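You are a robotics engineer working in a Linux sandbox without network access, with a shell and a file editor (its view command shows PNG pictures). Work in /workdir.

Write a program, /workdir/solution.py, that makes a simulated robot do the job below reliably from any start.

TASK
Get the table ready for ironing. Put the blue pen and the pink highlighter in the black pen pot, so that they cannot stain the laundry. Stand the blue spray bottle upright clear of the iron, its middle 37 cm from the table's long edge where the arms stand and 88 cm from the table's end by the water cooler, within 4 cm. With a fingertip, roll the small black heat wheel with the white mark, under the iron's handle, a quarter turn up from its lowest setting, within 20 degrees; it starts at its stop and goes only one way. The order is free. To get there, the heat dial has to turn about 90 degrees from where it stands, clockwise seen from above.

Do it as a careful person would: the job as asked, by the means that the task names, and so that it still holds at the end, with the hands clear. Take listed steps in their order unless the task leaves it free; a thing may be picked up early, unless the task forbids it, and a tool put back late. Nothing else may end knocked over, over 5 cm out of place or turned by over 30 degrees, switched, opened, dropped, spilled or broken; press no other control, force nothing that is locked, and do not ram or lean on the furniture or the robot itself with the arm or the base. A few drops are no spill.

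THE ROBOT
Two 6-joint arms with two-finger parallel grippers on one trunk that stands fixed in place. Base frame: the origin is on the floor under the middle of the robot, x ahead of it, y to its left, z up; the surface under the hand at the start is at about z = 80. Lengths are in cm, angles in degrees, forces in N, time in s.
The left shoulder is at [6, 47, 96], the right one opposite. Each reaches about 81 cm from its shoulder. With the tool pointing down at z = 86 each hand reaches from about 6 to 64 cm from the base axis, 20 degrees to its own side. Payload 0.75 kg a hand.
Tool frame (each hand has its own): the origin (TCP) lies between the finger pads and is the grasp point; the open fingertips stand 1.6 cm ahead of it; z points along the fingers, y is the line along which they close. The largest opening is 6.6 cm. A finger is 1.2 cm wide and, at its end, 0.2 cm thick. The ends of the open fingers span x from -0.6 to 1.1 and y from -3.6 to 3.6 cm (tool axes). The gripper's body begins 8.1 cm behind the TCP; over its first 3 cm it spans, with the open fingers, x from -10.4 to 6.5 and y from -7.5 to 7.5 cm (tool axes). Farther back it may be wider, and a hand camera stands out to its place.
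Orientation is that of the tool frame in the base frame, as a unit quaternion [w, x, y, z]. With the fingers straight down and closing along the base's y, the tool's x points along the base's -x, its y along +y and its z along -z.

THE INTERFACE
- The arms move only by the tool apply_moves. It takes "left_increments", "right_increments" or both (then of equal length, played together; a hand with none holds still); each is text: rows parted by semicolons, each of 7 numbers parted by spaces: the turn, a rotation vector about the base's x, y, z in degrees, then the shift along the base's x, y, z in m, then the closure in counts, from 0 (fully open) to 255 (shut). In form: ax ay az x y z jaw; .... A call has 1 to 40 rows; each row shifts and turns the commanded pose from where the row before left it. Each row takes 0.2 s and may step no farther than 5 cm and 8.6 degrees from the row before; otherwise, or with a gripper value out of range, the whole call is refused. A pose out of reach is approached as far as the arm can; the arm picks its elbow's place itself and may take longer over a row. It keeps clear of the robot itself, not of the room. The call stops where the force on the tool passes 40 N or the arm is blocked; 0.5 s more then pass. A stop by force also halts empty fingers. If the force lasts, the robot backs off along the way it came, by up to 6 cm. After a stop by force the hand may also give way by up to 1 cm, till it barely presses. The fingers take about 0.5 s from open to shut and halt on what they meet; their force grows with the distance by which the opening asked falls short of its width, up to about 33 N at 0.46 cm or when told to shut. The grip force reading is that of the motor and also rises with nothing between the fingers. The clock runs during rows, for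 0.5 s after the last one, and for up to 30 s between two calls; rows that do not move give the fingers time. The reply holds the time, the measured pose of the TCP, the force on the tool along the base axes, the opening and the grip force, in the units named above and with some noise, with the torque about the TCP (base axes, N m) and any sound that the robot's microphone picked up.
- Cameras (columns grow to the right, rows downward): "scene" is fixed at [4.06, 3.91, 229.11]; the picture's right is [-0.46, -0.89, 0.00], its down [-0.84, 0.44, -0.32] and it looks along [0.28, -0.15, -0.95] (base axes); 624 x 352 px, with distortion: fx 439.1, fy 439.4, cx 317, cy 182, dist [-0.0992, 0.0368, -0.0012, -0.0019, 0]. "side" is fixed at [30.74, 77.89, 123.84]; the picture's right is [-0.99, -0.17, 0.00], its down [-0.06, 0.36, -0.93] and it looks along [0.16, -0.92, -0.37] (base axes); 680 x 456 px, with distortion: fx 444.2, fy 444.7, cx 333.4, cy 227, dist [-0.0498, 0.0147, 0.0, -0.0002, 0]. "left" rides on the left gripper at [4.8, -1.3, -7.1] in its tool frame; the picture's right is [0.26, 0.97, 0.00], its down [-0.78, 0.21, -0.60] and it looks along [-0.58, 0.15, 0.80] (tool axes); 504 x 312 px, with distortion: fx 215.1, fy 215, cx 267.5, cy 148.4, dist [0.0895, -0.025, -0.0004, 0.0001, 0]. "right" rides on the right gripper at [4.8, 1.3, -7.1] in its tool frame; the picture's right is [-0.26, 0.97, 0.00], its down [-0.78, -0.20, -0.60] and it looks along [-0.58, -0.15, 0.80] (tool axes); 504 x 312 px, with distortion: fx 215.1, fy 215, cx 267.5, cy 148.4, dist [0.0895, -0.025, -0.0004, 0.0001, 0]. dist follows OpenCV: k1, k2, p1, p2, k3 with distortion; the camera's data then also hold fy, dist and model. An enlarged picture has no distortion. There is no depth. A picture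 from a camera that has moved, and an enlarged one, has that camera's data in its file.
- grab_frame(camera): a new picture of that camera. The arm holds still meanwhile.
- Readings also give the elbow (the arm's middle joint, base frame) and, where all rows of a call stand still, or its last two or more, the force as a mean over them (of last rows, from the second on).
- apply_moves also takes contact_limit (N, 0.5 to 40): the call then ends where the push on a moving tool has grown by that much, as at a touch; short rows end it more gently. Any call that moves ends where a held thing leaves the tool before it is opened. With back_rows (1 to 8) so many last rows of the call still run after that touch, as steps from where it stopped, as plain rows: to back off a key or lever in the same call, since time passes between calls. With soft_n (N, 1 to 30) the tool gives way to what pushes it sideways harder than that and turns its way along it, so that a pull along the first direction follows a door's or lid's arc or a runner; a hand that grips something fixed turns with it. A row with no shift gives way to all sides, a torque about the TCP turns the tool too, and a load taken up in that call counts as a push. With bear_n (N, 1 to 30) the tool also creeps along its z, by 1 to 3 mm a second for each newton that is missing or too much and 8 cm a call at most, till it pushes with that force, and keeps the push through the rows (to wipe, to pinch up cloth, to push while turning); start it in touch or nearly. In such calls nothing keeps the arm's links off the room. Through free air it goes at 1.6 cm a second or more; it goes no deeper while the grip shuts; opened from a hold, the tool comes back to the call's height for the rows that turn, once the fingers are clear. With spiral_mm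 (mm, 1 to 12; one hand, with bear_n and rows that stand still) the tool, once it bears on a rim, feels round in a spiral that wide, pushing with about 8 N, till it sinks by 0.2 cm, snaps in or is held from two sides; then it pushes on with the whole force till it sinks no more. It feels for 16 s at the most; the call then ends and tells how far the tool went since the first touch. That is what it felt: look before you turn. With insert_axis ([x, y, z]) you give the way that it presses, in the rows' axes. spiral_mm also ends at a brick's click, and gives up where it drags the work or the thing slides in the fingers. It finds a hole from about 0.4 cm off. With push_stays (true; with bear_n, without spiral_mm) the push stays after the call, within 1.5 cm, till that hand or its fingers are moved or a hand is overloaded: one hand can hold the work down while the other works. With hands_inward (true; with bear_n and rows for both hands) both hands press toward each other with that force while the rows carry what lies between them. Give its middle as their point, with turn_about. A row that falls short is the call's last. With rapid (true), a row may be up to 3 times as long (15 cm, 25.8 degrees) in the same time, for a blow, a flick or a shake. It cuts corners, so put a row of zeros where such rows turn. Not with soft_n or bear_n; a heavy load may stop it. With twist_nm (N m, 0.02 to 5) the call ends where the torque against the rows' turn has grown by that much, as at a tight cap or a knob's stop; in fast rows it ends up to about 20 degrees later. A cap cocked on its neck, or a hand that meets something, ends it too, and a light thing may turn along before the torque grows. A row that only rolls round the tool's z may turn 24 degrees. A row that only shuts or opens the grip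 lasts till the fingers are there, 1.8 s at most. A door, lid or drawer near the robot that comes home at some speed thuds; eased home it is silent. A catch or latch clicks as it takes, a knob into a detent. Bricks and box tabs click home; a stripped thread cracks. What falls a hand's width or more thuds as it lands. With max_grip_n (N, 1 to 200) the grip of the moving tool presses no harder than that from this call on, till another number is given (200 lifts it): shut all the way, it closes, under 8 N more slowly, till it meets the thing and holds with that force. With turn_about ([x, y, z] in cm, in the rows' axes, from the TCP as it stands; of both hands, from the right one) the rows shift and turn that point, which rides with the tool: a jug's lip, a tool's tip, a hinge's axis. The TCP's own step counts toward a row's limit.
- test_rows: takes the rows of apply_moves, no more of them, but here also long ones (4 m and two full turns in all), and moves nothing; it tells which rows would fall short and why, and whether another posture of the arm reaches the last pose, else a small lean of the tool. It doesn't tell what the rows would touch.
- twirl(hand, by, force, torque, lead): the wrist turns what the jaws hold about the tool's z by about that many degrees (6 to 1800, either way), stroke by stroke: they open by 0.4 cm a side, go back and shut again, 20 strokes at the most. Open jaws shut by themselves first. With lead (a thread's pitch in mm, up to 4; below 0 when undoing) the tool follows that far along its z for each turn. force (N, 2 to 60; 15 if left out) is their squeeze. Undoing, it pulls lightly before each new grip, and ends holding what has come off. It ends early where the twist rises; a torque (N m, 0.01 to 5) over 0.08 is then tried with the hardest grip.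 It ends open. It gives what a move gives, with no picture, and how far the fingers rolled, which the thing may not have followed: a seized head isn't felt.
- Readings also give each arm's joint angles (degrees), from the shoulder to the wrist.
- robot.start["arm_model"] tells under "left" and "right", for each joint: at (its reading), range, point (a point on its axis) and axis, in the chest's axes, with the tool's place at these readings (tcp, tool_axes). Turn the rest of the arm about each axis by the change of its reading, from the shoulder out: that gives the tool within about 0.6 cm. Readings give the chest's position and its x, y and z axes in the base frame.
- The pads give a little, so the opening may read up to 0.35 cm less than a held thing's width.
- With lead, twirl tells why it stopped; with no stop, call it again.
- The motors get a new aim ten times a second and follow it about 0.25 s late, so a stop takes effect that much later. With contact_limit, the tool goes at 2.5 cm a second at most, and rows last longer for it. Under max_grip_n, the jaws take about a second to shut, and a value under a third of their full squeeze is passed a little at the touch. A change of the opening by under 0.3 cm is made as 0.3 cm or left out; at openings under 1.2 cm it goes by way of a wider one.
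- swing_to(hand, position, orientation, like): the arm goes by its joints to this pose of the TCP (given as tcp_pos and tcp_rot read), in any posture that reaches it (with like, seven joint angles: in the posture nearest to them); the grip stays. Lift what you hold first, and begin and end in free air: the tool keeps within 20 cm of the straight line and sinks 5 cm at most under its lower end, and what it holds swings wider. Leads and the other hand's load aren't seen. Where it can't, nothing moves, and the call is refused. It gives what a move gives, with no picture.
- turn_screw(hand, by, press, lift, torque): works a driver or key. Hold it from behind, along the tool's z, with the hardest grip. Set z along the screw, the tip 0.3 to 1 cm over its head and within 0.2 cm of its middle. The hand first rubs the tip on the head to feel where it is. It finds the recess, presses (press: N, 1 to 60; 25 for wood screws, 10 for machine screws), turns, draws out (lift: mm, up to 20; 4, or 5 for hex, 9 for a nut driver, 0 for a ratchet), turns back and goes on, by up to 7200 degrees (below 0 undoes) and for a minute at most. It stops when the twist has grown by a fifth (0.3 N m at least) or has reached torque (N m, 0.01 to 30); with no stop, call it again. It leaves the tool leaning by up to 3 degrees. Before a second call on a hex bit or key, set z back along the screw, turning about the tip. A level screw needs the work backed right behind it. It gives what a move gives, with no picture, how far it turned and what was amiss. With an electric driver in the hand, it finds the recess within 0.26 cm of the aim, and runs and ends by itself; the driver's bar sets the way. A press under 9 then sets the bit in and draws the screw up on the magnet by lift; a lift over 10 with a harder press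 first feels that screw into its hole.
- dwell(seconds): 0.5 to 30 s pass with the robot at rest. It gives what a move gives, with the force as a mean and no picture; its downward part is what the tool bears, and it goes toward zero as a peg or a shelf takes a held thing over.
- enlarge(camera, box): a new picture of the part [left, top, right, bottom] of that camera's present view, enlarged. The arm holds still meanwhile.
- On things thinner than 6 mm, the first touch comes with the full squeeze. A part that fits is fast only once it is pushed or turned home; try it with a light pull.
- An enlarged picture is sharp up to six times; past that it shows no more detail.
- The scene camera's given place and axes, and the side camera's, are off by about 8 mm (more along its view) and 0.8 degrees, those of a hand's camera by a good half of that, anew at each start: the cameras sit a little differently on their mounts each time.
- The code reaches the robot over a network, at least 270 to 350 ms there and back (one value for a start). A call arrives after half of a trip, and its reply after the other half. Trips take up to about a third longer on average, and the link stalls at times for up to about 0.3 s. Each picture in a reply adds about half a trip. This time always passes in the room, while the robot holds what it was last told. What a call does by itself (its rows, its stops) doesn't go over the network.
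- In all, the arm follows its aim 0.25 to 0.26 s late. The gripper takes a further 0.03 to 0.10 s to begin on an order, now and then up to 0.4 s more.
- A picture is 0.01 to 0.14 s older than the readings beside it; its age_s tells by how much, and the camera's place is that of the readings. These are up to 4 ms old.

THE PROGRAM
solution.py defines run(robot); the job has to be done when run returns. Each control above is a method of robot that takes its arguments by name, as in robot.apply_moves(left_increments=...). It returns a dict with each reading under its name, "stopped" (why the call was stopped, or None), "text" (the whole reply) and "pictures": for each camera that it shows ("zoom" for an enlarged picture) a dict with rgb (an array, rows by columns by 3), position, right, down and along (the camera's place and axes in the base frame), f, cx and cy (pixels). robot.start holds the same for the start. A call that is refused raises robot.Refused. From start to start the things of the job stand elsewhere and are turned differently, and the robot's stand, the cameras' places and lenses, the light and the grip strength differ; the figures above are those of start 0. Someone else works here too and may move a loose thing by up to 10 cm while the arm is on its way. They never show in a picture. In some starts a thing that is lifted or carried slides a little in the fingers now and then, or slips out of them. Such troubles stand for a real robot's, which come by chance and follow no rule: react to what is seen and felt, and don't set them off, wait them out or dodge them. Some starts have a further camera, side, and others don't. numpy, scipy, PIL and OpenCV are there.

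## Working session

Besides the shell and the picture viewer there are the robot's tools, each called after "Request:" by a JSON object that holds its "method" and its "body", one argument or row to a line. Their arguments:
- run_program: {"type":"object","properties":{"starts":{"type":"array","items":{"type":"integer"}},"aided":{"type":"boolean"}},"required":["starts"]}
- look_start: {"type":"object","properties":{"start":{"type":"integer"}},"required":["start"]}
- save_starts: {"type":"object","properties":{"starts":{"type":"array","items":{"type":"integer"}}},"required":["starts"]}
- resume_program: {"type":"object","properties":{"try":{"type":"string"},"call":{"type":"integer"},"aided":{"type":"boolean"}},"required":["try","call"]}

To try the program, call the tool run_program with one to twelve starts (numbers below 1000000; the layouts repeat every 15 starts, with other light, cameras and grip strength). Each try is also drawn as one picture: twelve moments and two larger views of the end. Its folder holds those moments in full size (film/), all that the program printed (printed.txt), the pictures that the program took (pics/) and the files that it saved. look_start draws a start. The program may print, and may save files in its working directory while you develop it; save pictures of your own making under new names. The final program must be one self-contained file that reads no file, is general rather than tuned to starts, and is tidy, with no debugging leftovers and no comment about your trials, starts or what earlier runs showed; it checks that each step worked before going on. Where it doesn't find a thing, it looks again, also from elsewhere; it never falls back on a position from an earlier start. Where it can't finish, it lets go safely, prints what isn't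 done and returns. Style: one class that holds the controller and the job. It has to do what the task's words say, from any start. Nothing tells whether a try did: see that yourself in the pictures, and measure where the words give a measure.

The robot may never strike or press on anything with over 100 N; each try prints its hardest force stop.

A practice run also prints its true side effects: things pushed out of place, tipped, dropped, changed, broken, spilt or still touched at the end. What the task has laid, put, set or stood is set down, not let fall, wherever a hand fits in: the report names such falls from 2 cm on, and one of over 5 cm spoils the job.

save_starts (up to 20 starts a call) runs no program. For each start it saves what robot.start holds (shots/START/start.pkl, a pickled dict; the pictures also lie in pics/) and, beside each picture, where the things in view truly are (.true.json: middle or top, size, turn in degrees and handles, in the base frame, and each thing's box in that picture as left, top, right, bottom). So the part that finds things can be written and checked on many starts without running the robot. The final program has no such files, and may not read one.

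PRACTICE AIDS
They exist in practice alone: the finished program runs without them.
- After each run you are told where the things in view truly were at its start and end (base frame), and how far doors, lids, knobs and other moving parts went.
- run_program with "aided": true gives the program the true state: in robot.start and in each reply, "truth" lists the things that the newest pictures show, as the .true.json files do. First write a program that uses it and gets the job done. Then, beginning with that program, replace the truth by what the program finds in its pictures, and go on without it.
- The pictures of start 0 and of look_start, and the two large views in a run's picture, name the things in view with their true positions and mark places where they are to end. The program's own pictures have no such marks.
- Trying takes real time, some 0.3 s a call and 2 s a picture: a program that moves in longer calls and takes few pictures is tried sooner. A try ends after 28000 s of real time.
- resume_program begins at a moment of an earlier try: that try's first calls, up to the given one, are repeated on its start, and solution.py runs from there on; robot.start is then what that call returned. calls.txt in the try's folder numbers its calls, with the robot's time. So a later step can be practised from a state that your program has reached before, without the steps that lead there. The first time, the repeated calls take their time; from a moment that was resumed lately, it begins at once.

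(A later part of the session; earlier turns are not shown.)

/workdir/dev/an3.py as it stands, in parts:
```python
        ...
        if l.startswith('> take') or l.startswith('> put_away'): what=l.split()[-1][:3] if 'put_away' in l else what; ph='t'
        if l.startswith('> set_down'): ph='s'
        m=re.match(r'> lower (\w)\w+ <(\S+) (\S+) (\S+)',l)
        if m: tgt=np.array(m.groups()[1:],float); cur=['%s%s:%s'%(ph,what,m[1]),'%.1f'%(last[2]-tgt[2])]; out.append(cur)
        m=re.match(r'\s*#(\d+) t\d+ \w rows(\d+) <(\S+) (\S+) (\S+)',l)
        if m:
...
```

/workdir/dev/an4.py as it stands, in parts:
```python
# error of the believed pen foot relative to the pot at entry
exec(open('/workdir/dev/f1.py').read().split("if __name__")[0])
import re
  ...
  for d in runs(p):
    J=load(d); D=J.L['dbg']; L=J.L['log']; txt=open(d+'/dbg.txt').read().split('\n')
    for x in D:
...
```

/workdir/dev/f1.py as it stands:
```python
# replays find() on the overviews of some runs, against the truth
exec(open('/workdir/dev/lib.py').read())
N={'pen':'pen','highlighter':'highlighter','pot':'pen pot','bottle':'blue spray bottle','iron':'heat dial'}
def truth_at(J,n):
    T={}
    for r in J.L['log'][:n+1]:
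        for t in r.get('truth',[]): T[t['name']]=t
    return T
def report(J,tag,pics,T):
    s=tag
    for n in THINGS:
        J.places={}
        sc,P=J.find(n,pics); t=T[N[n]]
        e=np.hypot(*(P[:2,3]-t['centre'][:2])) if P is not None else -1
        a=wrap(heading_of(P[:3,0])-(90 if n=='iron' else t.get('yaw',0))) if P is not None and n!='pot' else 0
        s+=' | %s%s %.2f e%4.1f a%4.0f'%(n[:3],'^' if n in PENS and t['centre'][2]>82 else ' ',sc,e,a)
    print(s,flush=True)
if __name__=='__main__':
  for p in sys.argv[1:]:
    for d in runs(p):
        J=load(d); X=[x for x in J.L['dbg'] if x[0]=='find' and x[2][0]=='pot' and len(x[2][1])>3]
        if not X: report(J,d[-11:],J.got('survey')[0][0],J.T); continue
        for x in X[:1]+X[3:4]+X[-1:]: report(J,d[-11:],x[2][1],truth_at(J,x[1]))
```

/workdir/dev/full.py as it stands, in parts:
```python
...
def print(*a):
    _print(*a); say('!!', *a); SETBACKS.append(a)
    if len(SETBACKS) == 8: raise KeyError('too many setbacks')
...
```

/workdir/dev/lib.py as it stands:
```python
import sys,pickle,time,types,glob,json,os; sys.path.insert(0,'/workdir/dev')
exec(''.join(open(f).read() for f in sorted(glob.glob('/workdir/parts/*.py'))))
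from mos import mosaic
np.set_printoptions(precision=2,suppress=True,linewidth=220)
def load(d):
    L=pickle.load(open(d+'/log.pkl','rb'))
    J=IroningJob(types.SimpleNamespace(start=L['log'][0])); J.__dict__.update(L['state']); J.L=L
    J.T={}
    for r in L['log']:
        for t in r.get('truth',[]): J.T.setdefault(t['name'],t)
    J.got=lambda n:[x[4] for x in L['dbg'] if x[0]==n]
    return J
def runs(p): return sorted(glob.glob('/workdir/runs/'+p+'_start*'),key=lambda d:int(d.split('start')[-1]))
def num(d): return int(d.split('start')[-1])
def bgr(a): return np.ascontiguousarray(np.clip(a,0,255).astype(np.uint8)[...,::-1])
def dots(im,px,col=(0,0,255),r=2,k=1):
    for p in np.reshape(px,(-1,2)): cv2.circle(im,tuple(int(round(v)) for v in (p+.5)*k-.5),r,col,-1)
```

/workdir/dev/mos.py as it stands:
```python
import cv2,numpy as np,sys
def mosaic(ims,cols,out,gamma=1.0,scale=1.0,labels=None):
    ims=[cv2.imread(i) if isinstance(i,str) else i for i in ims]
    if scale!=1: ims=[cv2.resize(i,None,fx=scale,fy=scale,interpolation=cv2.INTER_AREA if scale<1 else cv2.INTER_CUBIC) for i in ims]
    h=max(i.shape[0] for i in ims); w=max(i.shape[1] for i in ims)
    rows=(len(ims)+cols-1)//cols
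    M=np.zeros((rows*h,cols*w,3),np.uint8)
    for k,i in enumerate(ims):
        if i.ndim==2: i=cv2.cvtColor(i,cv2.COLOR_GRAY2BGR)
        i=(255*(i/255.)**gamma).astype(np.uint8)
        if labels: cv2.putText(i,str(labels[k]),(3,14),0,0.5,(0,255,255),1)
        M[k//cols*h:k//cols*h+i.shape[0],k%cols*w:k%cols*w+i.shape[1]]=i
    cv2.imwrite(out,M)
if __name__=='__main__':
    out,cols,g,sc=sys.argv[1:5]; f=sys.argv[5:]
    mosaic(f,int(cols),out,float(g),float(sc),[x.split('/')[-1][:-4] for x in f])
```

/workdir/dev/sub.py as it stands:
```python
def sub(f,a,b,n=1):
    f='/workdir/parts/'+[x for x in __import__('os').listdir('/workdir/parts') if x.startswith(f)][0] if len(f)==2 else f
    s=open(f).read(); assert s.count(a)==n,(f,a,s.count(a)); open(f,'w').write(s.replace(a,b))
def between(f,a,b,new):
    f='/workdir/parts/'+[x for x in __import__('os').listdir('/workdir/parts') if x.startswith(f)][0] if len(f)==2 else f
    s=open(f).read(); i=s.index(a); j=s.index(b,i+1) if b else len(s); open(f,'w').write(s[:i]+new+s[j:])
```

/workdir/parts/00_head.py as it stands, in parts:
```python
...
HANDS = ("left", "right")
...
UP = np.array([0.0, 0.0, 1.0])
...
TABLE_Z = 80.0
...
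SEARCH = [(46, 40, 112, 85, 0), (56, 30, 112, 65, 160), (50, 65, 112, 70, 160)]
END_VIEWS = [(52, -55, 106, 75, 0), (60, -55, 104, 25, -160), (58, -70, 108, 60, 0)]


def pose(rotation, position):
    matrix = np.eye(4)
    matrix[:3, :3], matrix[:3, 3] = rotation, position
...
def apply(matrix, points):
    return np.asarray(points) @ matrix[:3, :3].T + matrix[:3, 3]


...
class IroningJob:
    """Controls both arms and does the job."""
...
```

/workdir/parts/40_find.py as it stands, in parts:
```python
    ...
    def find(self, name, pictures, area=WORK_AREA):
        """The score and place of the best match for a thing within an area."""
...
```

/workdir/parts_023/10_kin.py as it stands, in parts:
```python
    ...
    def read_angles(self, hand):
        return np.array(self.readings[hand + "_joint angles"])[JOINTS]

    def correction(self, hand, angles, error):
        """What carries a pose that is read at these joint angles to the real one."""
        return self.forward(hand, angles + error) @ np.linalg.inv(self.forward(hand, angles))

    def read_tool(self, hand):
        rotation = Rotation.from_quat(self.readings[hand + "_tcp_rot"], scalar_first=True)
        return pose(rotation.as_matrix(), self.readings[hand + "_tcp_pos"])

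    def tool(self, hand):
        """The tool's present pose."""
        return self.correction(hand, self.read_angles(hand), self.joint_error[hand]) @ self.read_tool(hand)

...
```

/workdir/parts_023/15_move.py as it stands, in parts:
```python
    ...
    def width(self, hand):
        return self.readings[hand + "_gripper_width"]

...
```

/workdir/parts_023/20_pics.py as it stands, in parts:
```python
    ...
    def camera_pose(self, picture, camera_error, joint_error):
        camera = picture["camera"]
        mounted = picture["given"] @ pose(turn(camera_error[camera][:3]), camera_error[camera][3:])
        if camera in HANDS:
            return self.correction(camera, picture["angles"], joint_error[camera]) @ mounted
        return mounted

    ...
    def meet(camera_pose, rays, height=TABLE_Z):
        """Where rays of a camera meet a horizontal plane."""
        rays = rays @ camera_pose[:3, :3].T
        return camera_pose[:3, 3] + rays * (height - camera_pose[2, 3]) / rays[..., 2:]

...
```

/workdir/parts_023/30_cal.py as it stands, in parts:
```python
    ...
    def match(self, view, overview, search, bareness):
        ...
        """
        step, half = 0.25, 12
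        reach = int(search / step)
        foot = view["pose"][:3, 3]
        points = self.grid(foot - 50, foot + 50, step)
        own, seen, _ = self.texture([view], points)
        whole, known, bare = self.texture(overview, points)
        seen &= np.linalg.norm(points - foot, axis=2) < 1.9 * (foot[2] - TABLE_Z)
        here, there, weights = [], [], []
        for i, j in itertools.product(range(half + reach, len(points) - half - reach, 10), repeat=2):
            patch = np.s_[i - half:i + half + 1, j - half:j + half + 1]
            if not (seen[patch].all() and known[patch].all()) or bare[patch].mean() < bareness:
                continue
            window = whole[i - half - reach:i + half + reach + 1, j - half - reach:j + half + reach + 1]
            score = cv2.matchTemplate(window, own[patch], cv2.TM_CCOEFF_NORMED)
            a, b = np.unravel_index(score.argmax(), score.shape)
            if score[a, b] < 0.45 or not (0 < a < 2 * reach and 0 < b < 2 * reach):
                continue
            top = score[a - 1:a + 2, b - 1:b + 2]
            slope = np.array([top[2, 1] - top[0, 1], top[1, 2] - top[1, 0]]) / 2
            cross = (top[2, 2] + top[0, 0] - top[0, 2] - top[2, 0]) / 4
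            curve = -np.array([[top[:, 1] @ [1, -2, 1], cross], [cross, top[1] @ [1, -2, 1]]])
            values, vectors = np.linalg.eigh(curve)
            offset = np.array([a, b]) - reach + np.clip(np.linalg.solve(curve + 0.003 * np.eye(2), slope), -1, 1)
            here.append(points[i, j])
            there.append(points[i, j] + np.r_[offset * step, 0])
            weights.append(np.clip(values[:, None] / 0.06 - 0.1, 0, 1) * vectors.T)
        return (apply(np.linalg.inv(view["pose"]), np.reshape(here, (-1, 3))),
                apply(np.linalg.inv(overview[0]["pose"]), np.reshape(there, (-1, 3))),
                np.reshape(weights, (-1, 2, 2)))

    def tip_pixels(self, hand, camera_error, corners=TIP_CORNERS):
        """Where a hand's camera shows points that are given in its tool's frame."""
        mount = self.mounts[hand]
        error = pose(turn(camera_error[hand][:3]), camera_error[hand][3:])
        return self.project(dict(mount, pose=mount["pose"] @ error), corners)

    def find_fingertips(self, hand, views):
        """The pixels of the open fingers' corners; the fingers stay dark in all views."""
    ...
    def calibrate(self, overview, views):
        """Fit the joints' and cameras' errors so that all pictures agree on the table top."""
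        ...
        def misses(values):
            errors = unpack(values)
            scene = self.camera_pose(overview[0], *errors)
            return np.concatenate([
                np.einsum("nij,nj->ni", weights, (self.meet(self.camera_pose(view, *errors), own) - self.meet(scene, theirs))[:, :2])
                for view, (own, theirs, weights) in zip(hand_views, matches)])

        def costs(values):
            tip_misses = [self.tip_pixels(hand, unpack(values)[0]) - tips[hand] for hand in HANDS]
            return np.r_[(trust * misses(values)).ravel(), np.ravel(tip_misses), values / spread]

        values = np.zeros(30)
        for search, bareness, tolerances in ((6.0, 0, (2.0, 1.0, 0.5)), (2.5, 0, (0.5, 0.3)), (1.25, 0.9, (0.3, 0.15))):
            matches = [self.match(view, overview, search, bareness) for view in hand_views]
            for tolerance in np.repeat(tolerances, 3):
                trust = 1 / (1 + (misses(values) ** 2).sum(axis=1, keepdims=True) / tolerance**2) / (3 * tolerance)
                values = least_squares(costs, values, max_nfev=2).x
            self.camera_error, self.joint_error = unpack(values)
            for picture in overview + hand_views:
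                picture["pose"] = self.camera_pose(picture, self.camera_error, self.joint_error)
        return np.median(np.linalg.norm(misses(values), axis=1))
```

```bash
cd /workdir; cat > dev/c3.py <<'EOF'
# cache the survey pictures of runs
exec(open('/workdir/dev/lib.py').read())
import copy
os.makedirs('/workdir/v/sv',exist_ok=True)
for d in sum([runs(p) for p in sys.argv[1:]],[]):
    f='/workdir/v/sv/%s.pkl'%d.split('/')[-1]
    if os.path.exists(f): continue
    J=load(d); x=[x for x in J.L['dbg'] if x[0]=='calibrate'][0]
    start=dict(J.L['log'][0])
    pickle.dump(dict(start=start,overview=x[2][0],views=x[2][1],old=(J.joint_error,J.camera_error)),open(f,'wb'))
EOF
python dev/c3.py 022 023 024 025 026; du -sh v/sv runs; df -h . | tail -1
cat > dev/c4.py <<'EOF'
exec(open('/workdir/dev/lib.py').read())
def fresh(f):
    S=pickle.load(open('/workdir/v/sv/%s.pkl'%f,'rb')); J=IroningJob(types.SimpleNamespace(start=S['start']))
    for p in S['overview']+S['views']['left']+S['views']['right']: p['pose']=J.camera_pose(p,J.camera_error,J.joint_error)
    return J,S
if __name__=='__main__':
  for f in sys.argv[1:]:
    J,S=fresh(f); m0=J.match; st=[]
    def match(view,ov,search,b):
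        r=m0(view,ov,search,b); e=np.linalg.norm((J.meet(view['pose'],r[0])-J.meet(ov[0]['pose'],r[1]))[:,:2],axis=1); st.append('%d/%.1f'%(len(e),np.median(e) if len(e) else 0))
        if len(st)==12: print('   ',search,J.joint_error['left'].round(1),' '.join(st)); st.clear()
        return r
    J.match=match
    for k in range(2):
        r=J.calibrate(S['overview'],S['views']); print(f,'%.2f'%r,J.joint_error['left'].round(1),J.camera_error['left'].round(1),J.joint_error['right'].round(1))
EOF
python dev/c4.py 025_start52 026_start67 026_start60 025_start45
```

```text
802M	v/sv
12G	runs
/dev/vda        252G   15G   67G  18% /
    6.0 [0. 0. 0. 0. 0. 0.] 95/5.5 112/4.7 210/3.3 179/4.5 196/3.1 172/2.8 133/4.4 112/4.0 226/3.3 171/3.7 234/3.5 222/3.4
    2.5 [-1.   0.2 -0.4  2.9 -0.5 -1.5] 31/2.1 96/1.7 218/0.5 91/2.0 161/0.6 162/0.4 125/0.4 104/0.4 248/0.3 154/0.4 217/0.3 242/0.4
    1.25 [-1.3  0.2 -0.5  3.7 -0.6 -2.5] 11/0.9 48/0.9 8/0.4 14/0.8 73/0.2 17/0.2 71/0.2 76/0.3 37/0.2 68/0.2 92/0.2 43/0.2
025_start52 0.17 [-0.3 -0.2 -0.3  2.3 -0.6 -1.6] [ 0.2  0.  -0.2 -0.2 -0.2 -0.5] [-1.2  0.  -0.2  4.1 -2.1 -0.9]
    6.0 [-0.3 -0.2 -0.3  2.3 -0.6 -1.6] 149/5.1 148/4.1 211/1.8 178/4.0 190/1.6 179/1.5 130/4.3 101/3.8 228/1.9 161/3.8 236/3.0 232/2.4
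    2.5 [-1.2  0.3 -0.4  3.7 -0.9 -2.5] 191/2.0 161/1.3 211/0.6 142/1.6 162/0.4 158/0.5 121/0.4 105/0.4 251/0.3 157/0.4 217/0.3 244/0.4
    1.25 [-1.8  0.3 -0.4  5.  -1.2 -4. ] 87/0.4 60/0.2 7/0.2 57/0.4 77/0.2 21/0.2 73/0.2 81/0.3 38/0.2 65/0.2 95/0.2 45/0.2
025_start52 0.15 [-1.4 -0.1 -0.4  4.5 -0.9 -4.1] [-0.3 -0.1 -0.3 -0.1 -0.2 -0.5] [-1.3 -0.1 -0.3  4.2 -2.2 -0.9]
    6.0 [0. 0. 0. 0. 0. 0.] 181/4.0 136/3.2 227/2.2 176/3.2 203/0.8 230/1.5 152/4.9 133/4.8 214/2.9 150/4.7 176/4.4 189/3.5
    2.5 [-1.8  0.2 -0.2  4.9 -0.5 -4.5] 180/0.7 145/0.7 224/0.4 126/0.5 184/0.2 217/0.3 109/1.9 108/1.5 249/0.5 117/1.8 183/1.2 222/0.5
    1.25 [-2.   0.2 -0.1  5.4 -1.  -4.8] 78/0.2 57/0.2 7/0.4 64/0.1 97/0.1 25/0.2 27/1.0 50/0.8 37/0.2 41/1.0 77/0.5 39/0.3
026_start67 0.16 [-1.9 -0.   0.1  5.2 -1.1 -4.7] [ 0.  -0.6 -0.5  0.3 -0.1  0.6] [-1.  -0.1 -0.4  3.7 -1.3  0. ]
    6.0 [-1.9 -0.   0.1  5.2 -1.1 -4.7] 157/5.1 117/4.1 231/1.6 169/4.1 206/1.2 225/1.1 168/4.1 137/3.8 219/1.8 161/3.8 202/3.4 209/2.5
    2.5 [-1.7  0.2 -0.4  4.1 -0.3 -3.4] 173/1.8 143/1.5 230/0.4 133/1.4 184/0.2 218/0.3 168/0.8 123/0.7 250/0.5 124/0.8 189/0.8 218/0.5
    1.25 [-2.2  0.2 -0.2  5.4 -0.9 -4.8] 78/0.2 55/0.2 9/0.4 64/0.2 98/0.1 26/0.2 80/0.4 83/0.3 38/0.2 55/0.3 84/0.3 39/0.3
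026_start67 0.14 [-2.  -0.1  0.   5.  -1.  -4.8] [ 0.1 -0.6 -0.5  0.3 -0.1  0.6] [-1.2 -0.  -0.3  4.5 -2.1 -0.6]
    6.0 [0. 0. 0. 0. 0. 0.] 218/1.0 189/1.0 229/0.8 156/2.0 201/1.3 218/1.0 135/2.2 72/2.8 195/3.3 194/1.4 215/2.3 221/2.5
    2.5 [ 0.7  0.3 -0.3 -1.8 -1.   1.2] 194/0.3 165/0.3 227/0.3 104/0.6 162/0.3 201/0.8 101/0.3 36/0.5 161/0.3 169/0.3 178/0.2 200/0.3
    1.25 [ 0.9  0.4 -0.3 -1.8 -1.3  1.3] 61/0.3 34/0.2 19/0.5 28/0.2 83/0.1 16/0.2 64/0.2 26/0.3 37/0.1 103/0.2 98/0.1 69/0.2
026_start60 0.12 [ 0.8  0.  -0.4 -1.8 -0.5  1.1] [-0.3  0.  -0.  -0.2 -0.6  1. ] [-0.2 -0.1  0.   0.4  1.4  2. ]
    6.0 [ 0.8  0.  -0.4 -1.8 -0.5  1.1] 216/1.6 186/1.3 230/1.1 160/2.5 199/1.6 218/1.3 135/2.1 74/2.7 198/2.9 188/1.2 211/1.9 226/2.2
    2.5 [ 0.7  0.3 -0.3 -1.8 -1.   1.2] 193/0.3 168/0.3 227/0.3 112/0.7 158/0.3 204/0.8 105/0.2 39/0.3 159/0.3 169/0.3 184/0.2 202/0.3
    1.25 [ 0.8  0.3 -0.3 -1.9 -1.3  1.2] 60/0.3 35/0.2 19/0.4 28/0.2 84/0.1 16/0.2 64/0.2 31/0.3 33/0.1 103/0.2 98/0.1 69/0.2
026_start60 0.12 [ 0.8  0.1 -0.4 -1.8 -0.6  1.1] [-0.3  0.  -0.  -0.2 -0.6  1. ] [-0.2 -0.1 -0.   0.4  1.4  1.9]
    6.0 [0. 0. 0. 0. 0. 0.] 238/3.5 176/1.9 232/1.7 182/3.5 202/2.1 216/1.9 217/2.3 178/2.4 219/1.6 178/1.7 196/1.4 207/1.5
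    2.5 [ 1.   0.5 -0.2 -2.  -1.4  1.1] 235/0.3 156/0.3 231/0.2 166/0.7 178/0.2 214/0.4 194/0.2 137/0.2 198/0.4 175/0.3 183/0.3 190/0.4
    1.25 [ 1.1  0.4 -0.2 -2.1 -1.4  1.1] 82/0.2 38/0.2 23/0.3 47/0.1 113/0.1 29/0.2 119/0.2 96/0.2 59/0.2 119/0.2 92/0.1 75/0.2
025_start45 0.11 [ 1.1  0.2 -0.1 -2.1 -1.5  1. ] [ 0.   0.1  0.   0.9 -0.   0.3] [-0.5  0.1 -0.1  0.2  1.4  2. ]
    6.0 [ 1.1  0.2 -0.1 -2.1 -1.5  1. ] 238/2.8 176/1.3 233/1.8 190/2.8 201/2.1 216/1.8 211/2.9 176/3.0 227/2.0 184/1.9 193/1.3 210/1.7
    2.5 [ 1.   0.5 -0.2 -2.  -1.4  1.1] 236/0.3 155/0.3 230/0.3 168/0.7 176/0.2 214/0.4 197/0.2 134/0.2 197/0.4 176/0.3 183/0.3 192/0.4
    1.25 [ 1.1  0.4 -0.2 -2.1 -1.4  1.1] 81/0.2 39/0.2 23/0.3 46/0.1 114/0.1 28/0.2 120/0.2 97/0.2 58/0.2 118/0.2 92/0.1 74/0.2
025_start45 0.11 [ 1.1  0.2 -0.1 -2.1 -1.5  1.1] [ 0.   0.1  0.   0.9 -0.   0.3] [-0.5  0.1 -0.1  0.2  1.4  2. ]
```

```bash
cd /workdir; python - <<'EOF'
exec(open('/workdir/dev/sub.py').read())
sub('30','''in ((6.0, 0, (2.0, 1.0, 0.5)), (2.5, 0, (0.5, 0.3)), (1.25, 0.9, (0.3, 0.15))):''','''in MATCHING:''')
sub('00','''END_VIEWS = [(52, -55, 106, 75, 0), (60, -55, 104, 25, -160), (58, -70, 108, 60, 0)]
''','''END_VIEWS = [(52, -55, 106, 75, 0), (60, -55, 104, 25, -160), (58, -70, 108, 60, 0)]

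# Rounds of the calibration: how far a patch is sought, how bare it has to be, and the misses that still count.
MATCHING = [(9.0, 0, (4.0, 2.0, 1.0)), (5.0, 0, (2.0, 1.0, 0.5)), (2.5, 0, (0.5, 0.3)), (1.25, 0.9, (0.3, 0.15))]
''')
EOF
cat > dev/c4.py <<'EOF'
exec(open('/workdir/dev/lib.py').read())
def fresh(f):
    S=pickle.load(open('/workdir/v/sv/%s.pkl'%f,'rb')); J=IroningJob(types.SimpleNamespace(start=S['start']))
    for p in S['overview']+S['views']['left']+S['views']['right']: p['pose']=J.camera_pose(p,J.camera_error,J.joint_error)
    return J,S
if __name__=='__main__':
  for f in sys.argv[1:]:
    J,S=fresh(f); m0=J.match; st=[]; t=time.time()
    def match(view,ov,search,b):
        r=m0(view,ov,search,b); e=np.linalg.norm((J.meet(view['pose'],r[0])-J.meet(ov[0]['pose'],r[1]))[:,:2],axis=1); st.append('%d/%.1f'%(len(e),np.median(e) if len(e) else 0))
        if len(st)==12: print('   ',search,J.joint_error['left'].round(1),' '.join(st)); st.clear()
        return r
    J.match=match
    r=J.calibrate(S['overview'],S['views']); print(f,'%.2f'%r,J.joint_error['left'].round(1),J.camera_error['left'].round(1),J.joint_error['right'].round(1),'%.0fs'%(time.time()-t))
EOF
python dev/c4.py 025_start52 026_start67 024_start37 026_start60
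```

```text
    9.0 [0. 0. 0. 0. 0. 0.] 186/6.6 163/5.8 210/3.3 171/4.9 196/3.2 180/2.9 143/4.7 138/5.4 222/3.3 174/4.1 221/3.5 234/3.4
    5.0 [-1.5  0.3 -0.3  4.9 -1.5 -4. ] 212/0.5 174/0.3 232/0.8 151/0.8 186/0.4 181/1.1 144/0.6 129/0.6 244/0.3 158/0.5 233/0.3 247/0.4
    2.5 [-1.9  0.3 -0.4  5.4 -1.3 -4.2] 217/0.2 169/0.3 217/0.5 125/0.4 151/0.2 152/0.6 117/0.3 104/0.4 252/0.3 151/0.3 224/0.3 245/0.4
    1.25 [-1.9  0.2 -0.4  5.4 -1.3 -4.3] 94/0.2 63/0.2 5/0.2 53/0.3 80/0.2 19/0.1 75/0.2 78/0.3 37/0.2 64/0.2 94/0.2 41/0.2
025_start52 0.15 [-1.4 -0.1 -0.4  4.6 -1.  -4.1] [-0.3 -0.2 -0.3 -0.1 -0.2 -0.5] [-1.3 -0.1 -0.3  4.2 -2.1 -0.9] 13s
    9.0 [0. 0. 0. 0. 0. 0.] 178/4.1 143/3.8 222/2.2 171/3.4 210/0.8 235/1.6 178/6.4 158/5.8 217/3.2 180/5.4 207/4.8 214/3.7
    5.0 [-2.   0.3 -0.1  5.1 -0.9 -4.8] 183/0.4 158/0.4 229/0.4 150/0.6 199/0.3 226/0.5 165/0.5 151/0.6 245/0.5 149/0.7 206/0.7 225/0.6
    2.5 [-2.1  0.2 -0.1  5.4 -1.  -4.8] 185/0.2 145/0.2 228/0.4 117/0.3 182/0.2 221/0.4 152/0.4 120/0.4 254/0.5 130/0.6 184/0.5 220/0.5
    1.25 [-2.2  0.2 -0.1  5.4 -1.  -4.8] 78/0.2 57/0.2 10/0.3 66/0.2 96/0.1 27/0.2 80/0.3 83/0.2 38/0.2 60/0.3 87/0.2 41/0.3
026_start67 0.13 [-2.  -0.   0.1  5.1 -1.1 -4.8] [ 0.  -0.6 -0.5  0.3 -0.1  0.6] [-1.2 -0.  -0.2  4.5 -2.1 -0.6] 14s
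    9.0 [0. 0. 0. 0. 0. 0.] 179/6.2 156/4.8 190/0.8 164/6.0 211/2.4 222/1.1 160/3.5 146/5.3 236/1.2 180/3.8 202/2.8 223/1.6
    5.0 [-1.8  0.2 -0.3  5.1 -1.  -4.5] 201/0.3 176/0.3 197/0.5 167/0.8 196/0.4 218/0.7 171/0.4 134/0.6 278/0.3 170/0.5 222/0.5 245/0.5
    2.5 [-2.1  0.2 -0.4  5.4 -0.9 -4.8] 208/0.2 171/0.2 194/0.4 135/0.5 165/0.2 201/0.5 151/0.3 111/0.3 295/0.3 156/0.3 198/0.3 245/0.4
    1.25 [-2.2  0.2 -0.4  5.5 -0.8 -4.9] 88/0.1 66/0.1 9/0.1 60/0.2 91/0.2 23/0.2 90/0.2 74/0.2 39/0.1 71/0.1 88/0.2 41/0.2
024_start37 0.11 [-1.8 -0.1 -0.4  5.  -0.7 -4.8] [-0.2 -0.   0.1 -0.3  0.4  0. ] [-1.4 -0.2 -0.2  4.5 -1.7 -1.3] 14s
    9.0 [0. 0. 0. 0. 0. 0.] 210/1.1 193/1.0 219/0.9 167/3.5 213/1.3 230/1.2 133/2.3 85/3.9 203/3.5 177/1.6 218/2.3 237/2.7
    5.0 [ 0.5  0.2 -0.3 -1.7 -0.7  1.1] 206/0.4 189/0.4 222/0.4 142/1.8 187/0.5 215/0.8 134/0.4 55/2.1 168/0.4 186/0.4 194/0.3 208/0.4
    2.5 [ 0.7  0.3 -0.3 -1.8 -1.1  1.2] 190/0.3 167/0.3 223/0.3 110/0.7 158/0.4 202/0.8 105/0.2 37/0.5 162/0.3 170/0.3 180/0.2 199/0.3
    1.25 [ 0.8  0.3 -0.3 -1.9 -1.2  1.2] 59/0.3 35/0.3 19/0.4 26/0.2 85/0.2 16/0.2 64/0.2 30/0.3 38/0.1 102/0.2 99/0.1 66/0.2
026_start60 0.12 [ 0.8  0.1 -0.4 -1.8 -0.6  1.1] [-0.3  0.  -0.  -0.2 -0.6  1. ] [-0.2 -0.1 -0.   0.4  1.4  1.9] 13s
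```

```bash
cd /workdir; cat > dev/c5.py <<'EOF'
# truth samples for judging a calibration
exec(open('/workdir/dev/f1.py').read().split("if __name__")[0])
import re
f='/workdir/v/ev.pkl'; E=pickle.load(open(f,'rb')) if os.path.exists(f) else {}
for d in sum([runs(p) for p in sys.argv[1:]],[]):
    key=d.split('/')[-1]
    if key in E: continue
    J=load(d); L=J.L['log']; txt=open(d+'/dbg.txt').read().split('\n')
    ov=[x for x in J.L['dbg'] if x[0]=='calibrate'][0][2][0]; T0=truth_at(J,55); marks=[]
    for name,h in (('pot',4.9),('pen',.5),('highlighter',.85),('bottle',10)):
        sc,P=J.find(name,ov); c=np.array(T0[N[name]]['centre']); c[2]=80+h
        marks.append((name,apply(np.linalg.inv(ov[0]['pose']),P[:3,3]+h*UP),c))
    eps=[]; cur=None; last=None; phase=''
    for l in txt:
        if l.startswith('> take'): cur=dict(hand=l.split()[2],name=l.split()[3],s=[]); eps.append(cur); phase='lift'
        if l.startswith('> set_down'): phase='carry'
        if l.startswith('> lower') and phase!='lift': phase='lower'
        m=re.match(r'\s*#(\d+)',l)
        if m: last=int(m[1]); stop='STOP' in l
        m=re.match(r'\s*~ in hand (\w+) \[(.*?)\].*yaw (\S+) tilt (\S+)',l)
        if m and not stop and L[last][cur['hand']+'_gripper_width']>.6:
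            J.readings=L[last]; h=cur['hand']
            cur['s'].append(dict(phase=phase,q=J.read_angles(h),T=J.read_tool(h),c=np.array(m[2].split(),float),yaw=float(m[3]),tilt=float(m[4]),n=last))
    E[key]=dict(marks=marks,eps=[e for e in eps if e['s']],scene={k:ov[0][k] for k in ('camera','given')})
pickle.dump(E,open(f,'wb')); print(len(E))
EOF
python dev/c5.py 022 023 024 025 026
cat > dev/c6.py <<'EOF'
# judge calibration variants: c6.py tag 'python statements'
exec(open('/workdir/dev/c4.py').read().split("if __name__")[0])
from multiprocessing import Pool
E=pickle.load(open('/workdir/v/ev.pkl','rb'))
def judge(J,key):
    e=E[key]; P=J.camera_pose(e['scene'],J.camera_error,J.joint_error)
    off={n:J.meet(P,ray,c[2])-c for n,ray,c in e['marks']}; out=[]
    for ep in e['eps']:
        h=ep['hand']; tool=lambda s:J.correction(h,s['q'],J.joint_error[h])@s['T']
        lift=[s for s in ep['s'] if s['phase']=='lift']; car=[s for s in ep['s'] if s['phase']=='carry']
        if not lift: continue
        s0=lift[-1]; hold=apply(np.linalg.inv(tool(s0)),s0['c']+off[ep['name']]); out.append(('grasp '+('bottle' if ep['name']=='bottle' else 'pen'),abs(hold[1]),key,h,hold,s0['q']))
        if not car or ep['name']=='bottle' or car[-1]['tilt']<45: continue
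        hold[1]=0; s1=car[-1]; err=s1['c']+off['pot']-apply(tool(s1),hold); out.append(('pot',np.linalg.norm(err[:2]),key,h,err,s1['q']))
    return out
def report(R,worst=4):
    for kind in ('pot','grasp pen','grasp bottle'):
        A=sorted([r for r in R if r[0]==kind],key=lambda r:-r[1]); v=[r[1] for r in A]
        print('%-13s'%kind,len(v),'rms %.3f'%np.sqrt(np.mean(np.square(v))),np.percentile(v,[50,90,95,100]),' '.join('%s%s:%.1f'%(r[2][2:].replace('_start','/'),r[3][0],r[1]) for r in A[:worst]))
def one(key):
    J,S=fresh(key)
    if sys.argv[1]=='old': J.joint_error,J.camera_error=S['old']
    else: J.calibrate(S['overview'],S['views'])
    return judge(J,key),(J.joint_error,J.camera_error)
if __name__=='__main__':
    cv2.setNumThreads(1)
    if len(sys.argv)>2: exec(sys.argv[2])
    with Pool(2) as P: R=P.map(one,sorted(E))
    pickle.dump(dict(zip(sorted(E),R)),open('/workdir/v/cal_%s.pkl'%sys.argv[1],'wb')); report(sum([r[0] for r in R],[]),7)
EOF
export OMP_NUM_THREADS=1 OPENBLAS_NUM_THREADS=1; python dev/c6.py old; time python dev/c6.py new
```

```text
60
pot           121 rms 0.475 [0.28 0.65 0.99 1.98] 6/52l:2.0 4/37l:1.5 5/52l:1.4 6/60l:1.1 6/60l:1.1 2/29l:1.1 2/15l:1.0
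grasp pen     134 rms 0.183 [0.1  0.26 0.33 0.81] 4/37l:0.8 5/52l:0.5 2/7l:0.5 2/19r:0.5 6/52l:0.4 2/22l:0.4 2/8r:0.3
grasp bottle  73 rms 0.238 [0.1  0.27 0.33 1.13] 6/52l:1.1 5/52l:1.1 3/28l:0.4 6/63l:0.3 6/60l:0.3 4/37l:0.3 2/22r:0.3
pot           121 rms 0.420 [0.28 0.65 0.91 1.22] 6/52l:1.2 2/29l:1.1 6/60l:1.0 6/60l:1.0 2/15l:1.0 5/52l:0.9 2/15l:0.9
grasp pen     134 rms 0.182 [0.1  0.26 0.35 0.71] 5/52l:0.7 6/52l:0.7 2/7l:0.5 2/19r:0.5 4/37l:0.5 2/22l:0.4 6/67l:0.4
grasp bottle  73 rms 0.154 [0.1  0.25 0.32 0.39] 4/37l:0.4 3/28l:0.4 6/63l:0.3 6/60l:0.3 2/22r:0.3 2/15l:0.3 6/67r:0.3
real	8m9.115s
user	14m51.902s
sys	0m3.010s
```

```bash
cd /workdir; cat > dev/c7.py <<'EOF'
# cache matches at the converged calibration
exec(open('/workdir/dev/c4.py').read().split("if __name__")[0])
from multiprocessing import Pool
R=pickle.load(open('/workdir/v/cal_new.pkl','rb'))
src=open('/workdir/parts/30_cal.py').read()
src=src.replace("here, there, weights = [], [], []","here, there, weights, extra = [], [], [], []").replace("            here.append(points[i, j])","            here.append(points[i, j]); extra.append((bare[patch].mean(),score[a,b],np.linalg.norm(points[i,j]-foot)/(foot[2]-TABLE_Z),*points[i,j,:2]))").replace("np.reshape(weights, (-1, 2, 2)))","np.reshape(weights, (-1, 2, 2)), np.reshape(extra,(-1,5)))")
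exec("class K(IroningJob):\n"+src)
def one(key):
    J,S=fresh(key); J.__class__=K
    tips={h:J.find_fingertips(h,S['views'][h]) for h in HANDS}
    J.joint_error,J.camera_error=R[key][1]
    views=[dict(v,clear=~J.finger_mask[h]) for h in HANDS for v in S['views'][h]]
    for p in S['overview']+views: p['pose']=J.camera_pose(p,J.camera_error,J.joint_error)
    M=[J.match(v,S['overview'],1.25,0) for v in views]
    strip=lambda p:{k:v for k,v in p.items() if k not in('rgb','clear')}
    return dict(M=M,views=[strip(v) for v in views],scene=strip(S['overview'][0]),tips=tips,arms=J.arms,mounts={h:strip(m) for h,m in J.mounts.items()},err=R[key][1])
if __name__=='__main__':
    cv2.setNumThreads(1)
    with Pool(2) as P: pickle.dump(dict(zip(R,P.map(one,list(R)))),open('/workdir/v/matches.pkl','wb'))
EOF
export OMP_NUM_THREADS=1 OPENBLAS_NUM_THREADS=1; time python dev/c7.py
cat > dev/c8.py <<'EOF'
# refit from cached matches
sys_argv=None
exec(open('/workdir/dev/c6.py').read().split("def one")[0])
C=pickle.load(open('/workdir/v/matches.pkl','rb'))
def fit(a):
    key,var=a; c=C[key]; J=IroningJob.__new__(IroningJob); J.arms,J.mounts=c['arms'],c['mounts']
    js=var.get('js',[0.9,0.7,0.9,2.5,1.5,2.5]); cs=var.get('cs',[.4,.4,.4,.5,.5,.5])
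    spread=np.r_[np.tile(js,2),np.tile(cs,2),var.get('ss',[.6,.6,.6,.6,.6,1.])]
    mean=np.r_[np.tile(var.get('jm',np.zeros(6)),2),np.zeros(18)]
    M=[]
    for own,theirs,w,ex in c['M']:
        k=(ex[:,0]>=var.get('bare',.9))&(ex[:,2]<var.get('far',9))&(ex[:,1]>var.get('score',0)); M.append((own[k],theirs[k],w[k]*(ex[k,2]**-var.get('pow',0))[:,None,None]))
    def unpack(v): p=v.reshape(5,6); return dict(zip(HANDS+('scene',),p[2:])),dict(zip(HANDS,p[:2]))
    def misses(v):
        e=unpack(v); sc=J.camera_pose(c['scene'],*e)
        return np.concatenate([np.einsum('nij,nj->ni',w,(J.meet(J.camera_pose(view,*e),o)-J.meet(sc,t))[:,:2]) for view,(o,t,w) in zip(c['views'],M)])
    def costs(v): return np.r_[(trust*misses(v)).ravel(),np.ravel([J.tip_pixels(h,unpack(v)[0])-c['tips'][h] for h in HANDS])*var.get('tip',1),(v-mean)/spread]
    je,ce=c['err']; v=np.r_[je['left'],je['right'],ce['left'],ce['right'],ce['scene']]
    for tol in np.repeat(var.get('tol',(.3,.15)),2):
        trust=1/(1+(misses(v)**2).sum(axis=1,keepdims=True)/tol**2)/(var.get('k',3)*tol); v=least_squares(costs,v,max_nfev=2).x
    J.camera_error,J.joint_error=unpack(v); return judge(J,key),v
if __name__=='__main__':
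    cv2.setNumThreads(1)
    for var in eval(sys.argv[1]):
        with Pool(2) as P: R=P.map(fit,[(k,var) for k in C])
        V=np.array([r[1] for r in R]); lay=np.array([num(k)%15 for k in C]); D=np.vstack([V[lay==l]-V[lay==l].mean(0) for l in set(lay)])
        print(var,'\n  mean',V[:,:6].mean(0),'std',V[:,:12].reshape(-1,6).std(0),'within',D[:,:12].reshape(-1,6).std(0),'cam',V[:,12:24].reshape(-1,6).std(0),V[:,12:24].reshape(-1,6).mean(0)); report(sum([r[0] for r in R],[]),5)
EOF
time python dev/c8.py "[{},{'k':1.5},{'bare':.6},{'bare':0.}]"
```

```text
{} 
  mean [ 0.07  0.   -0.15 -0.42 -0.06 -0.26] std [0.71 0.12 0.16 2.13 1.01 2.3 ] within [0.12 0.09 0.09 0.11 0.17 0.2 ] cam [0.23 0.2  0.16 0.29 0.23 0.55] [-0.09 -0.02  0.    0.01 -0.05  0.04]
pot           121 rms 0.434 [0.3  0.69 0.95 1.35] 6/52l:1.4 5/52l:1.1 2/29l:1.1 2/15l:1.1 6/60l:1.0
grasp pen     134 rms 0.199 [0.11 0.28 0.38 0.86] 5/52l:0.9 6/52l:0.8 2/7l:0.6 4/37l:0.5 6/67l:0.5
grasp bottle  73 rms 0.155 [0.1  0.24 0.32 0.39] 3/28l:0.4 4/37l:0.3 6/60l:0.3 2/22r:0.3 6/63l:0.3
{'k': 1.5} 
  mean [ 0.05  0.07 -0.2  -0.38 -0.05 -0.26] std [0.83 0.18 0.24 2.21 1.17 2.33] within [0.08 0.09 0.15 0.07 0.13 0.18] cam [0.25 0.23 0.17 0.29 0.23 0.55] [-0.1  -0.02 -0.    0.02 -0.05  0.02]
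pot           121 rms 0.298 [0.24 0.47 0.53 1.04] 2/29l:1.0 6/52l:0.8 5/52l:0.6 6/59l:0.6 3/33l:0.6
grasp pen     134 rms 0.147 [0.1  0.23 0.26 0.47] 6/52l:0.5 5/52l:0.5 4/37l:0.4 2/7l:0.4 2/8r:0.3
grasp bottle  73 rms 0.147 [0.09 0.24 0.29 0.48] 4/37l:0.5 2/22r:0.3 5/52l:0.3 3/28l:0.3 4/38l:0.3
{'bare': 0.6} 
  mean [ 0.06  0.03 -0.16 -0.4  -0.07 -0.26] std [0.75 0.12 0.17 2.16 1.05 2.31] within [0.11 0.08 0.1  0.1  0.14 0.2 ] cam [0.24 0.21 0.16 0.29 0.23 0.55] [-0.09 -0.01  0.    0.01 -0.05  0.04]
pot           121 rms 0.380 [0.27 0.58 0.73 1.11] 6/52l:1.1 2/29l:1.1 5/52l:0.9 6/60l:0.8 6/60l:0.8
grasp pen     134 rms 0.176 [0.1  0.25 0.33 0.72] 5/52l:0.7 6/52l:0.7 2/7l:0.5 4/37l:0.5 2/19r:0.4
grasp bottle  73 rms 0.148 [0.09 0.26 0.27 0.39] 4/37l:0.4 3/28l:0.4 2/22r:0.3 6/60l:0.3 4/38l:0.3
{'bare': 0.0} 
  mean [ 0.05  0.15 -0.18 -0.33 -0.14 -0.21] std [0.81 0.13 0.19 2.22 1.09 2.32] within [0.09 0.08 0.11 0.08 0.12 0.19] cam [0.24 0.21 0.16 0.29 0.23 0.55] [-0.12 -0.03 -0.01  0.02 -0.05  0.03]
pot           121 rms 0.312 [0.25 0.48 0.5  0.87] 2/29l:0.9 4/23l:0.6 2/7r:0.6 3/33l:0.6 6/59l:0.5
grasp pen     134 rms 0.138 [0.1  0.23 0.26 0.37] 5/52l:0.4 2/19r:0.3 2/8r:0.3 5/46l:0.3 6/52l:0.3
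grasp bottle  73 rms 0.166 [0.1  0.28 0.32 0.53] 4/37l:0.5 2/22r:0.4 5/52l:0.3 3/28l:0.3 6/67l:0.3
real	1m57.373s
user	3m32.142s
sys	0m2.697s

real	1m33.716s
user	2m53.569s
sys	0m1.128s
```

```bash
cd /workdir; export OMP_NUM_THREADS=1 OPENBLAS_NUM_THREADS=1; time python dev/c8.py "[{'k':1.},{'k':.6},{'k':1.,'tip':2},{'k':1.5,'bare':.6},{'k':1.,'bare':.6,'tip':2},{'k':1.5,'bare':0},{'k':1.,'bare':0,'tip':2},{'k':1.,'js':[1.,.3,.4,2.5,1.5,2.5]},{'k':1.5,'js':[1.,.3,.4,2.5,1.5,2.5],'bare':0},{'k':1.,'tol':(.3,.3)}]"
```

```text
{'k': 1.0} 
  mean [ 0.05  0.1  -0.22 -0.37 -0.04 -0.26] std [0.86 0.21 0.3  2.23 1.23 2.34] within [0.07 0.11 0.18 0.07 0.14 0.17] cam [0.26 0.23 0.17 0.28 0.23 0.56] [-0.1  -0.02 -0.    0.02 -0.04 -0.01]
pot           121 rms 0.284 [0.22 0.43 0.5  1.01] 2/29l:1.0 6/52l:0.6 6/59l:0.6 5/44l:0.5 6/59l:0.5
grasp pen     134 rms 0.140 [0.1  0.22 0.27 0.41] 6/52l:0.4 5/52l:0.4 2/8r:0.3 4/37l:0.3 6/56l:0.3
grasp bottle  73 rms 0.158 [0.08 0.26 0.33 0.51] 4/37l:0.5 5/52l:0.4 2/22r:0.4 3/28l:0.3 6/52l:0.3
{'k': 0.6} 
  mean [ 0.05  0.14 -0.22 -0.35 -0.04 -0.25] std [0.87 0.25 0.37 2.25 1.26 2.33] within [0.07 0.13 0.22 0.07 0.16 0.17] cam [0.25 0.24 0.17 0.28 0.23 0.57] [-0.1  -0.02  0.    0.02 -0.03 -0.04]
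pot           121 rms 0.279 [0.21 0.42 0.49 0.98] 2/29l:1.0 5/44l:0.6 6/59l:0.6 6/59l:0.6 4/23l:0.5
grasp pen     134 rms 0.136 [0.09 0.23 0.27 0.34] 6/52l:0.3 2/8r:0.3 6/56l:0.3 3/33l:0.3 5/52l:0.3
grasp bottle  73 rms 0.168 [0.08 0.27 0.36 0.52] 4/37l:0.5 5/52l:0.5 6/52l:0.4 2/22r:0.4 3/28l:0.4
{'k': 1.0, 'tip': 2} 
  mean [ 0.05  0.07 -0.22 -0.39 -0.04 -0.31] std [0.85 0.22 0.31 2.23 1.23 2.35] within [0.07 0.11 0.19 0.07 0.14 0.11] cam [0.26 0.27 0.23 0.29 0.23 0.56] [-0.1  -0.03  0.01  0.02 -0.05  0.03]
pot           121 rms 0.288 [0.22 0.42 0.51 1.04] 2/29l:1.0 6/52l:0.7 5/44l:0.5 6/59l:0.5 6/59l:0.5
grasp pen     134 rms 0.147 [0.1  0.23 0.27 0.45] 6/52l:0.4 5/52l:0.4 2/8r:0.4 4/37l:0.3 6/56l:0.3
grasp bottle  73 rms 0.158 [0.09 0.25 0.33 0.51] 4/37l:0.5 5/52l:0.5 2/22r:0.3 6/67l:0.3 6/52l:0.3
{'k': 1.5, 'bare': 0.6} 
  mean [ 0.05  0.1  -0.21 -0.38 -0.05 -0.25] std [0.84 0.18 0.26 2.23 1.19 2.33] within [0.08 0.09 0.15 0.07 0.12 0.17] cam [0.25 0.23 0.17 0.29 0.23 0.56] [-0.1  -0.02  0.    0.01 -0.05  0.01]
pot           121 rms 0.284 [0.22 0.42 0.5  1.01] 2/29l:1.0 6/52l:0.6 6/59l:0.6 3/33l:0.6 6/59l:0.5
grasp pen     134 rms 0.140 [0.1  0.23 0.27 0.42] 6/52l:0.4 5/52l:0.4 4/37l:0.3 6/56l:0.3 2/8r:0.3
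grasp bottle  73 rms 0.155 [0.09 0.27 0.32 0.51] 4/37l:0.5 5/52l:0.4 3/28l:0.4 2/22r:0.3 6/52l:0.3
{'k': 1.0, 'bare': 0.6, 'tip': 2} 
  mean [ 0.04  0.11 -0.25 -0.39 -0.02 -0.3 ] std [0.87 0.22 0.33 2.25 1.23 2.35] within [0.08 0.11 0.19 0.07 0.13 0.11] cam [0.26 0.27 0.23 0.29 0.23 0.56] [-0.1  -0.02  0.01  0.01 -0.05  0.02]
pot           121 rms 0.278 [0.23 0.41 0.5  1.02] 2/29l:1.0 6/59l:0.6 6/52l:0.5 6/59l:0.5 5/44l:0.5
grasp pen     134 rms 0.141 [0.1  0.22 0.27 0.41] 6/52l:0.4 5/52l:0.4 6/56l:0.3 2/8r:0.3 4/37l:0.3
grasp bottle  73 rms 0.168 [0.09 0.28 0.35 0.55] 5/52l:0.5 4/37l:0.5 6/52l:0.4 3/28l:0.4 6/67l:0.3
{'k': 1.5, 'bare': 0} 
  mean [ 0.04  0.27 -0.28 -0.31 -0.08 -0.19] std [0.86 0.19 0.29 2.26 1.19 2.34] within [0.07 0.1  0.17 0.08 0.13 0.18] cam [0.25 0.23 0.17 0.29 0.23 0.56] [-0.12 -0.03 -0.01  0.02 -0.04 -0.02]
pot           121 rms 0.276 [0.21 0.42 0.45 0.8 ] 2/29l:0.8 4/23l:0.7 5/44l:0.6 3/33l:0.5 2/7r:0.5
grasp pen     134 rms 0.126 [0.09 0.21 0.25 0.32] 5/52l:0.3 2/8r:0.3 6/60l:0.3 2/13r:0.3 2/18l:0.3
grasp bottle  73 rms 0.176 [0.09 0.28 0.34 0.6 ] 4/37l:0.6 5/52l:0.5 6/52l:0.5 2/22r:0.4 6/67l:0.3
{'k': 1.0, 'bare': 0, 'tip': 2} 
  mean [ 0.04  0.28 -0.33 -0.33 -0.05 -0.23] std [0.88 0.23 0.35 2.27 1.22 2.35] within [0.07 0.12 0.21 0.08 0.16 0.12] cam [0.26 0.26 0.23 0.29 0.23 0.57] [-0.12 -0.04  0.    0.02 -0.05 -0.  ]
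pot           121 rms 0.274 [0.21 0.4  0.45 0.8 ] 2/29l:0.8 4/23l:0.7 5/44l:0.6 3/31r:0.5 6/64r:0.5
grasp pen     134 rms 0.131 [0.08 0.22 0.26 0.33] 5/52l:0.3 2/8r:0.3 6/60l:0.3 2/13r:0.3 2/18l:0.3
grasp bottle  73 rms 0.181 [0.1  0.29 0.34 0.6 ] 4/37l:0.6 5/52l:0.5 6/52l:0.5 2/22r:0.4 6/67l:0.3
{'k': 1.0, 'js': [1.0, 0.3, 0.4, 2.5, 1.5, 2.5]} 
  mean [ 0.04  0.06 -0.13 -0.36 -0.09 -0.26] std [0.85 0.13 0.17 2.23 1.22 2.33] within [0.07 0.06 0.1  0.07 0.11 0.17] cam [0.26 0.23 0.17 0.28 0.23 0.56] [-0.1  -0.02 -0.    0.02 -0.04 -0.01]
pot           121 rms 0.284 [0.23 0.44 0.52 0.99] 2/29l:1.0 6/59l:0.6 3/33l:0.5 6/52l:0.5 4/23l:0.5
grasp pen     134 rms 0.140 [0.1  0.23 0.26 0.37] 5/52l:0.4 6/52l:0.4 4/37l:0.4 2/8r:0.3 6/56l:0.3
grasp bottle  73 rms 0.161 [0.09 0.26 0.33 0.52] 4/37l:0.5 5/52l:0.5 6/52l:0.4 2/22r:0.4 4/38l:0.3
{'k': 1.5, 'js': [1.0, 0.3, 0.4, 2.5, 1.5, 2.5], 'bare': 0} 
  mean [ 0.04  0.16 -0.12 -0.29 -0.18 -0.19] std [0.86 0.12 0.15 2.25 1.2  2.34] within [0.07 0.06 0.08 0.07 0.1  0.18] cam [0.25 0.23 0.17 0.29 0.23 0.56] [-0.13 -0.03 -0.01  0.02 -0.04 -0.02]
pot           121 rms 0.282 [0.23 0.41 0.45 0.78] 2/29l:0.8 4/23l:0.7 5/44l:0.5 3/33l:0.5 2/18l:0.5
grasp pen     134 rms 0.124 [0.09 0.21 0.24 0.3 ] 6/60l:0.3 2/8r:0.3 5/52l:0.3 2/18r:0.3 2/18l:0.3
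grasp bottle  73 rms 0.183 [0.1  0.29 0.35 0.61] 4/37l:0.6 6/52l:0.5 5/52l:0.5 2/22r:0.4 6/67l:0.3
{'k': 1.0, 'tol': (0.3, 0.3)} 
  mean [ 0.05  0.11 -0.24 -0.37 -0.02 -0.26] std [0.86 0.2  0.28 2.23 1.23 2.33] within [0.07 0.1  0.17 0.07 0.13 0.17] cam [0.26 0.23 0.17 0.29 0.23 0.56] [-0.1  -0.02 -0.    0.02 -0.04  0.  ]
pot           121 rms 0.286 [0.22 0.44 0.48 1.  ] 2/29l:1.0 6/52l:0.6 6/59l:0.6 6/59l:0.6 3/33l:0.5
grasp pen     134 rms 0.143 [0.1  0.21 0.27 0.42] 6/52l:0.4 5/52l:0.4 4/37l:0.4 6/56l:0.3 2/8r:0.3
grasp bottle  73 rms 0.153 [0.09 0.25 0.31 0.5 ] 4/37l:0.5 5/52l:0.4 2/22r:0.4 6/52l:0.3 4/38l:0.3
real	3m47.088s
user	6m58.368s
sys	0m2.701s
```

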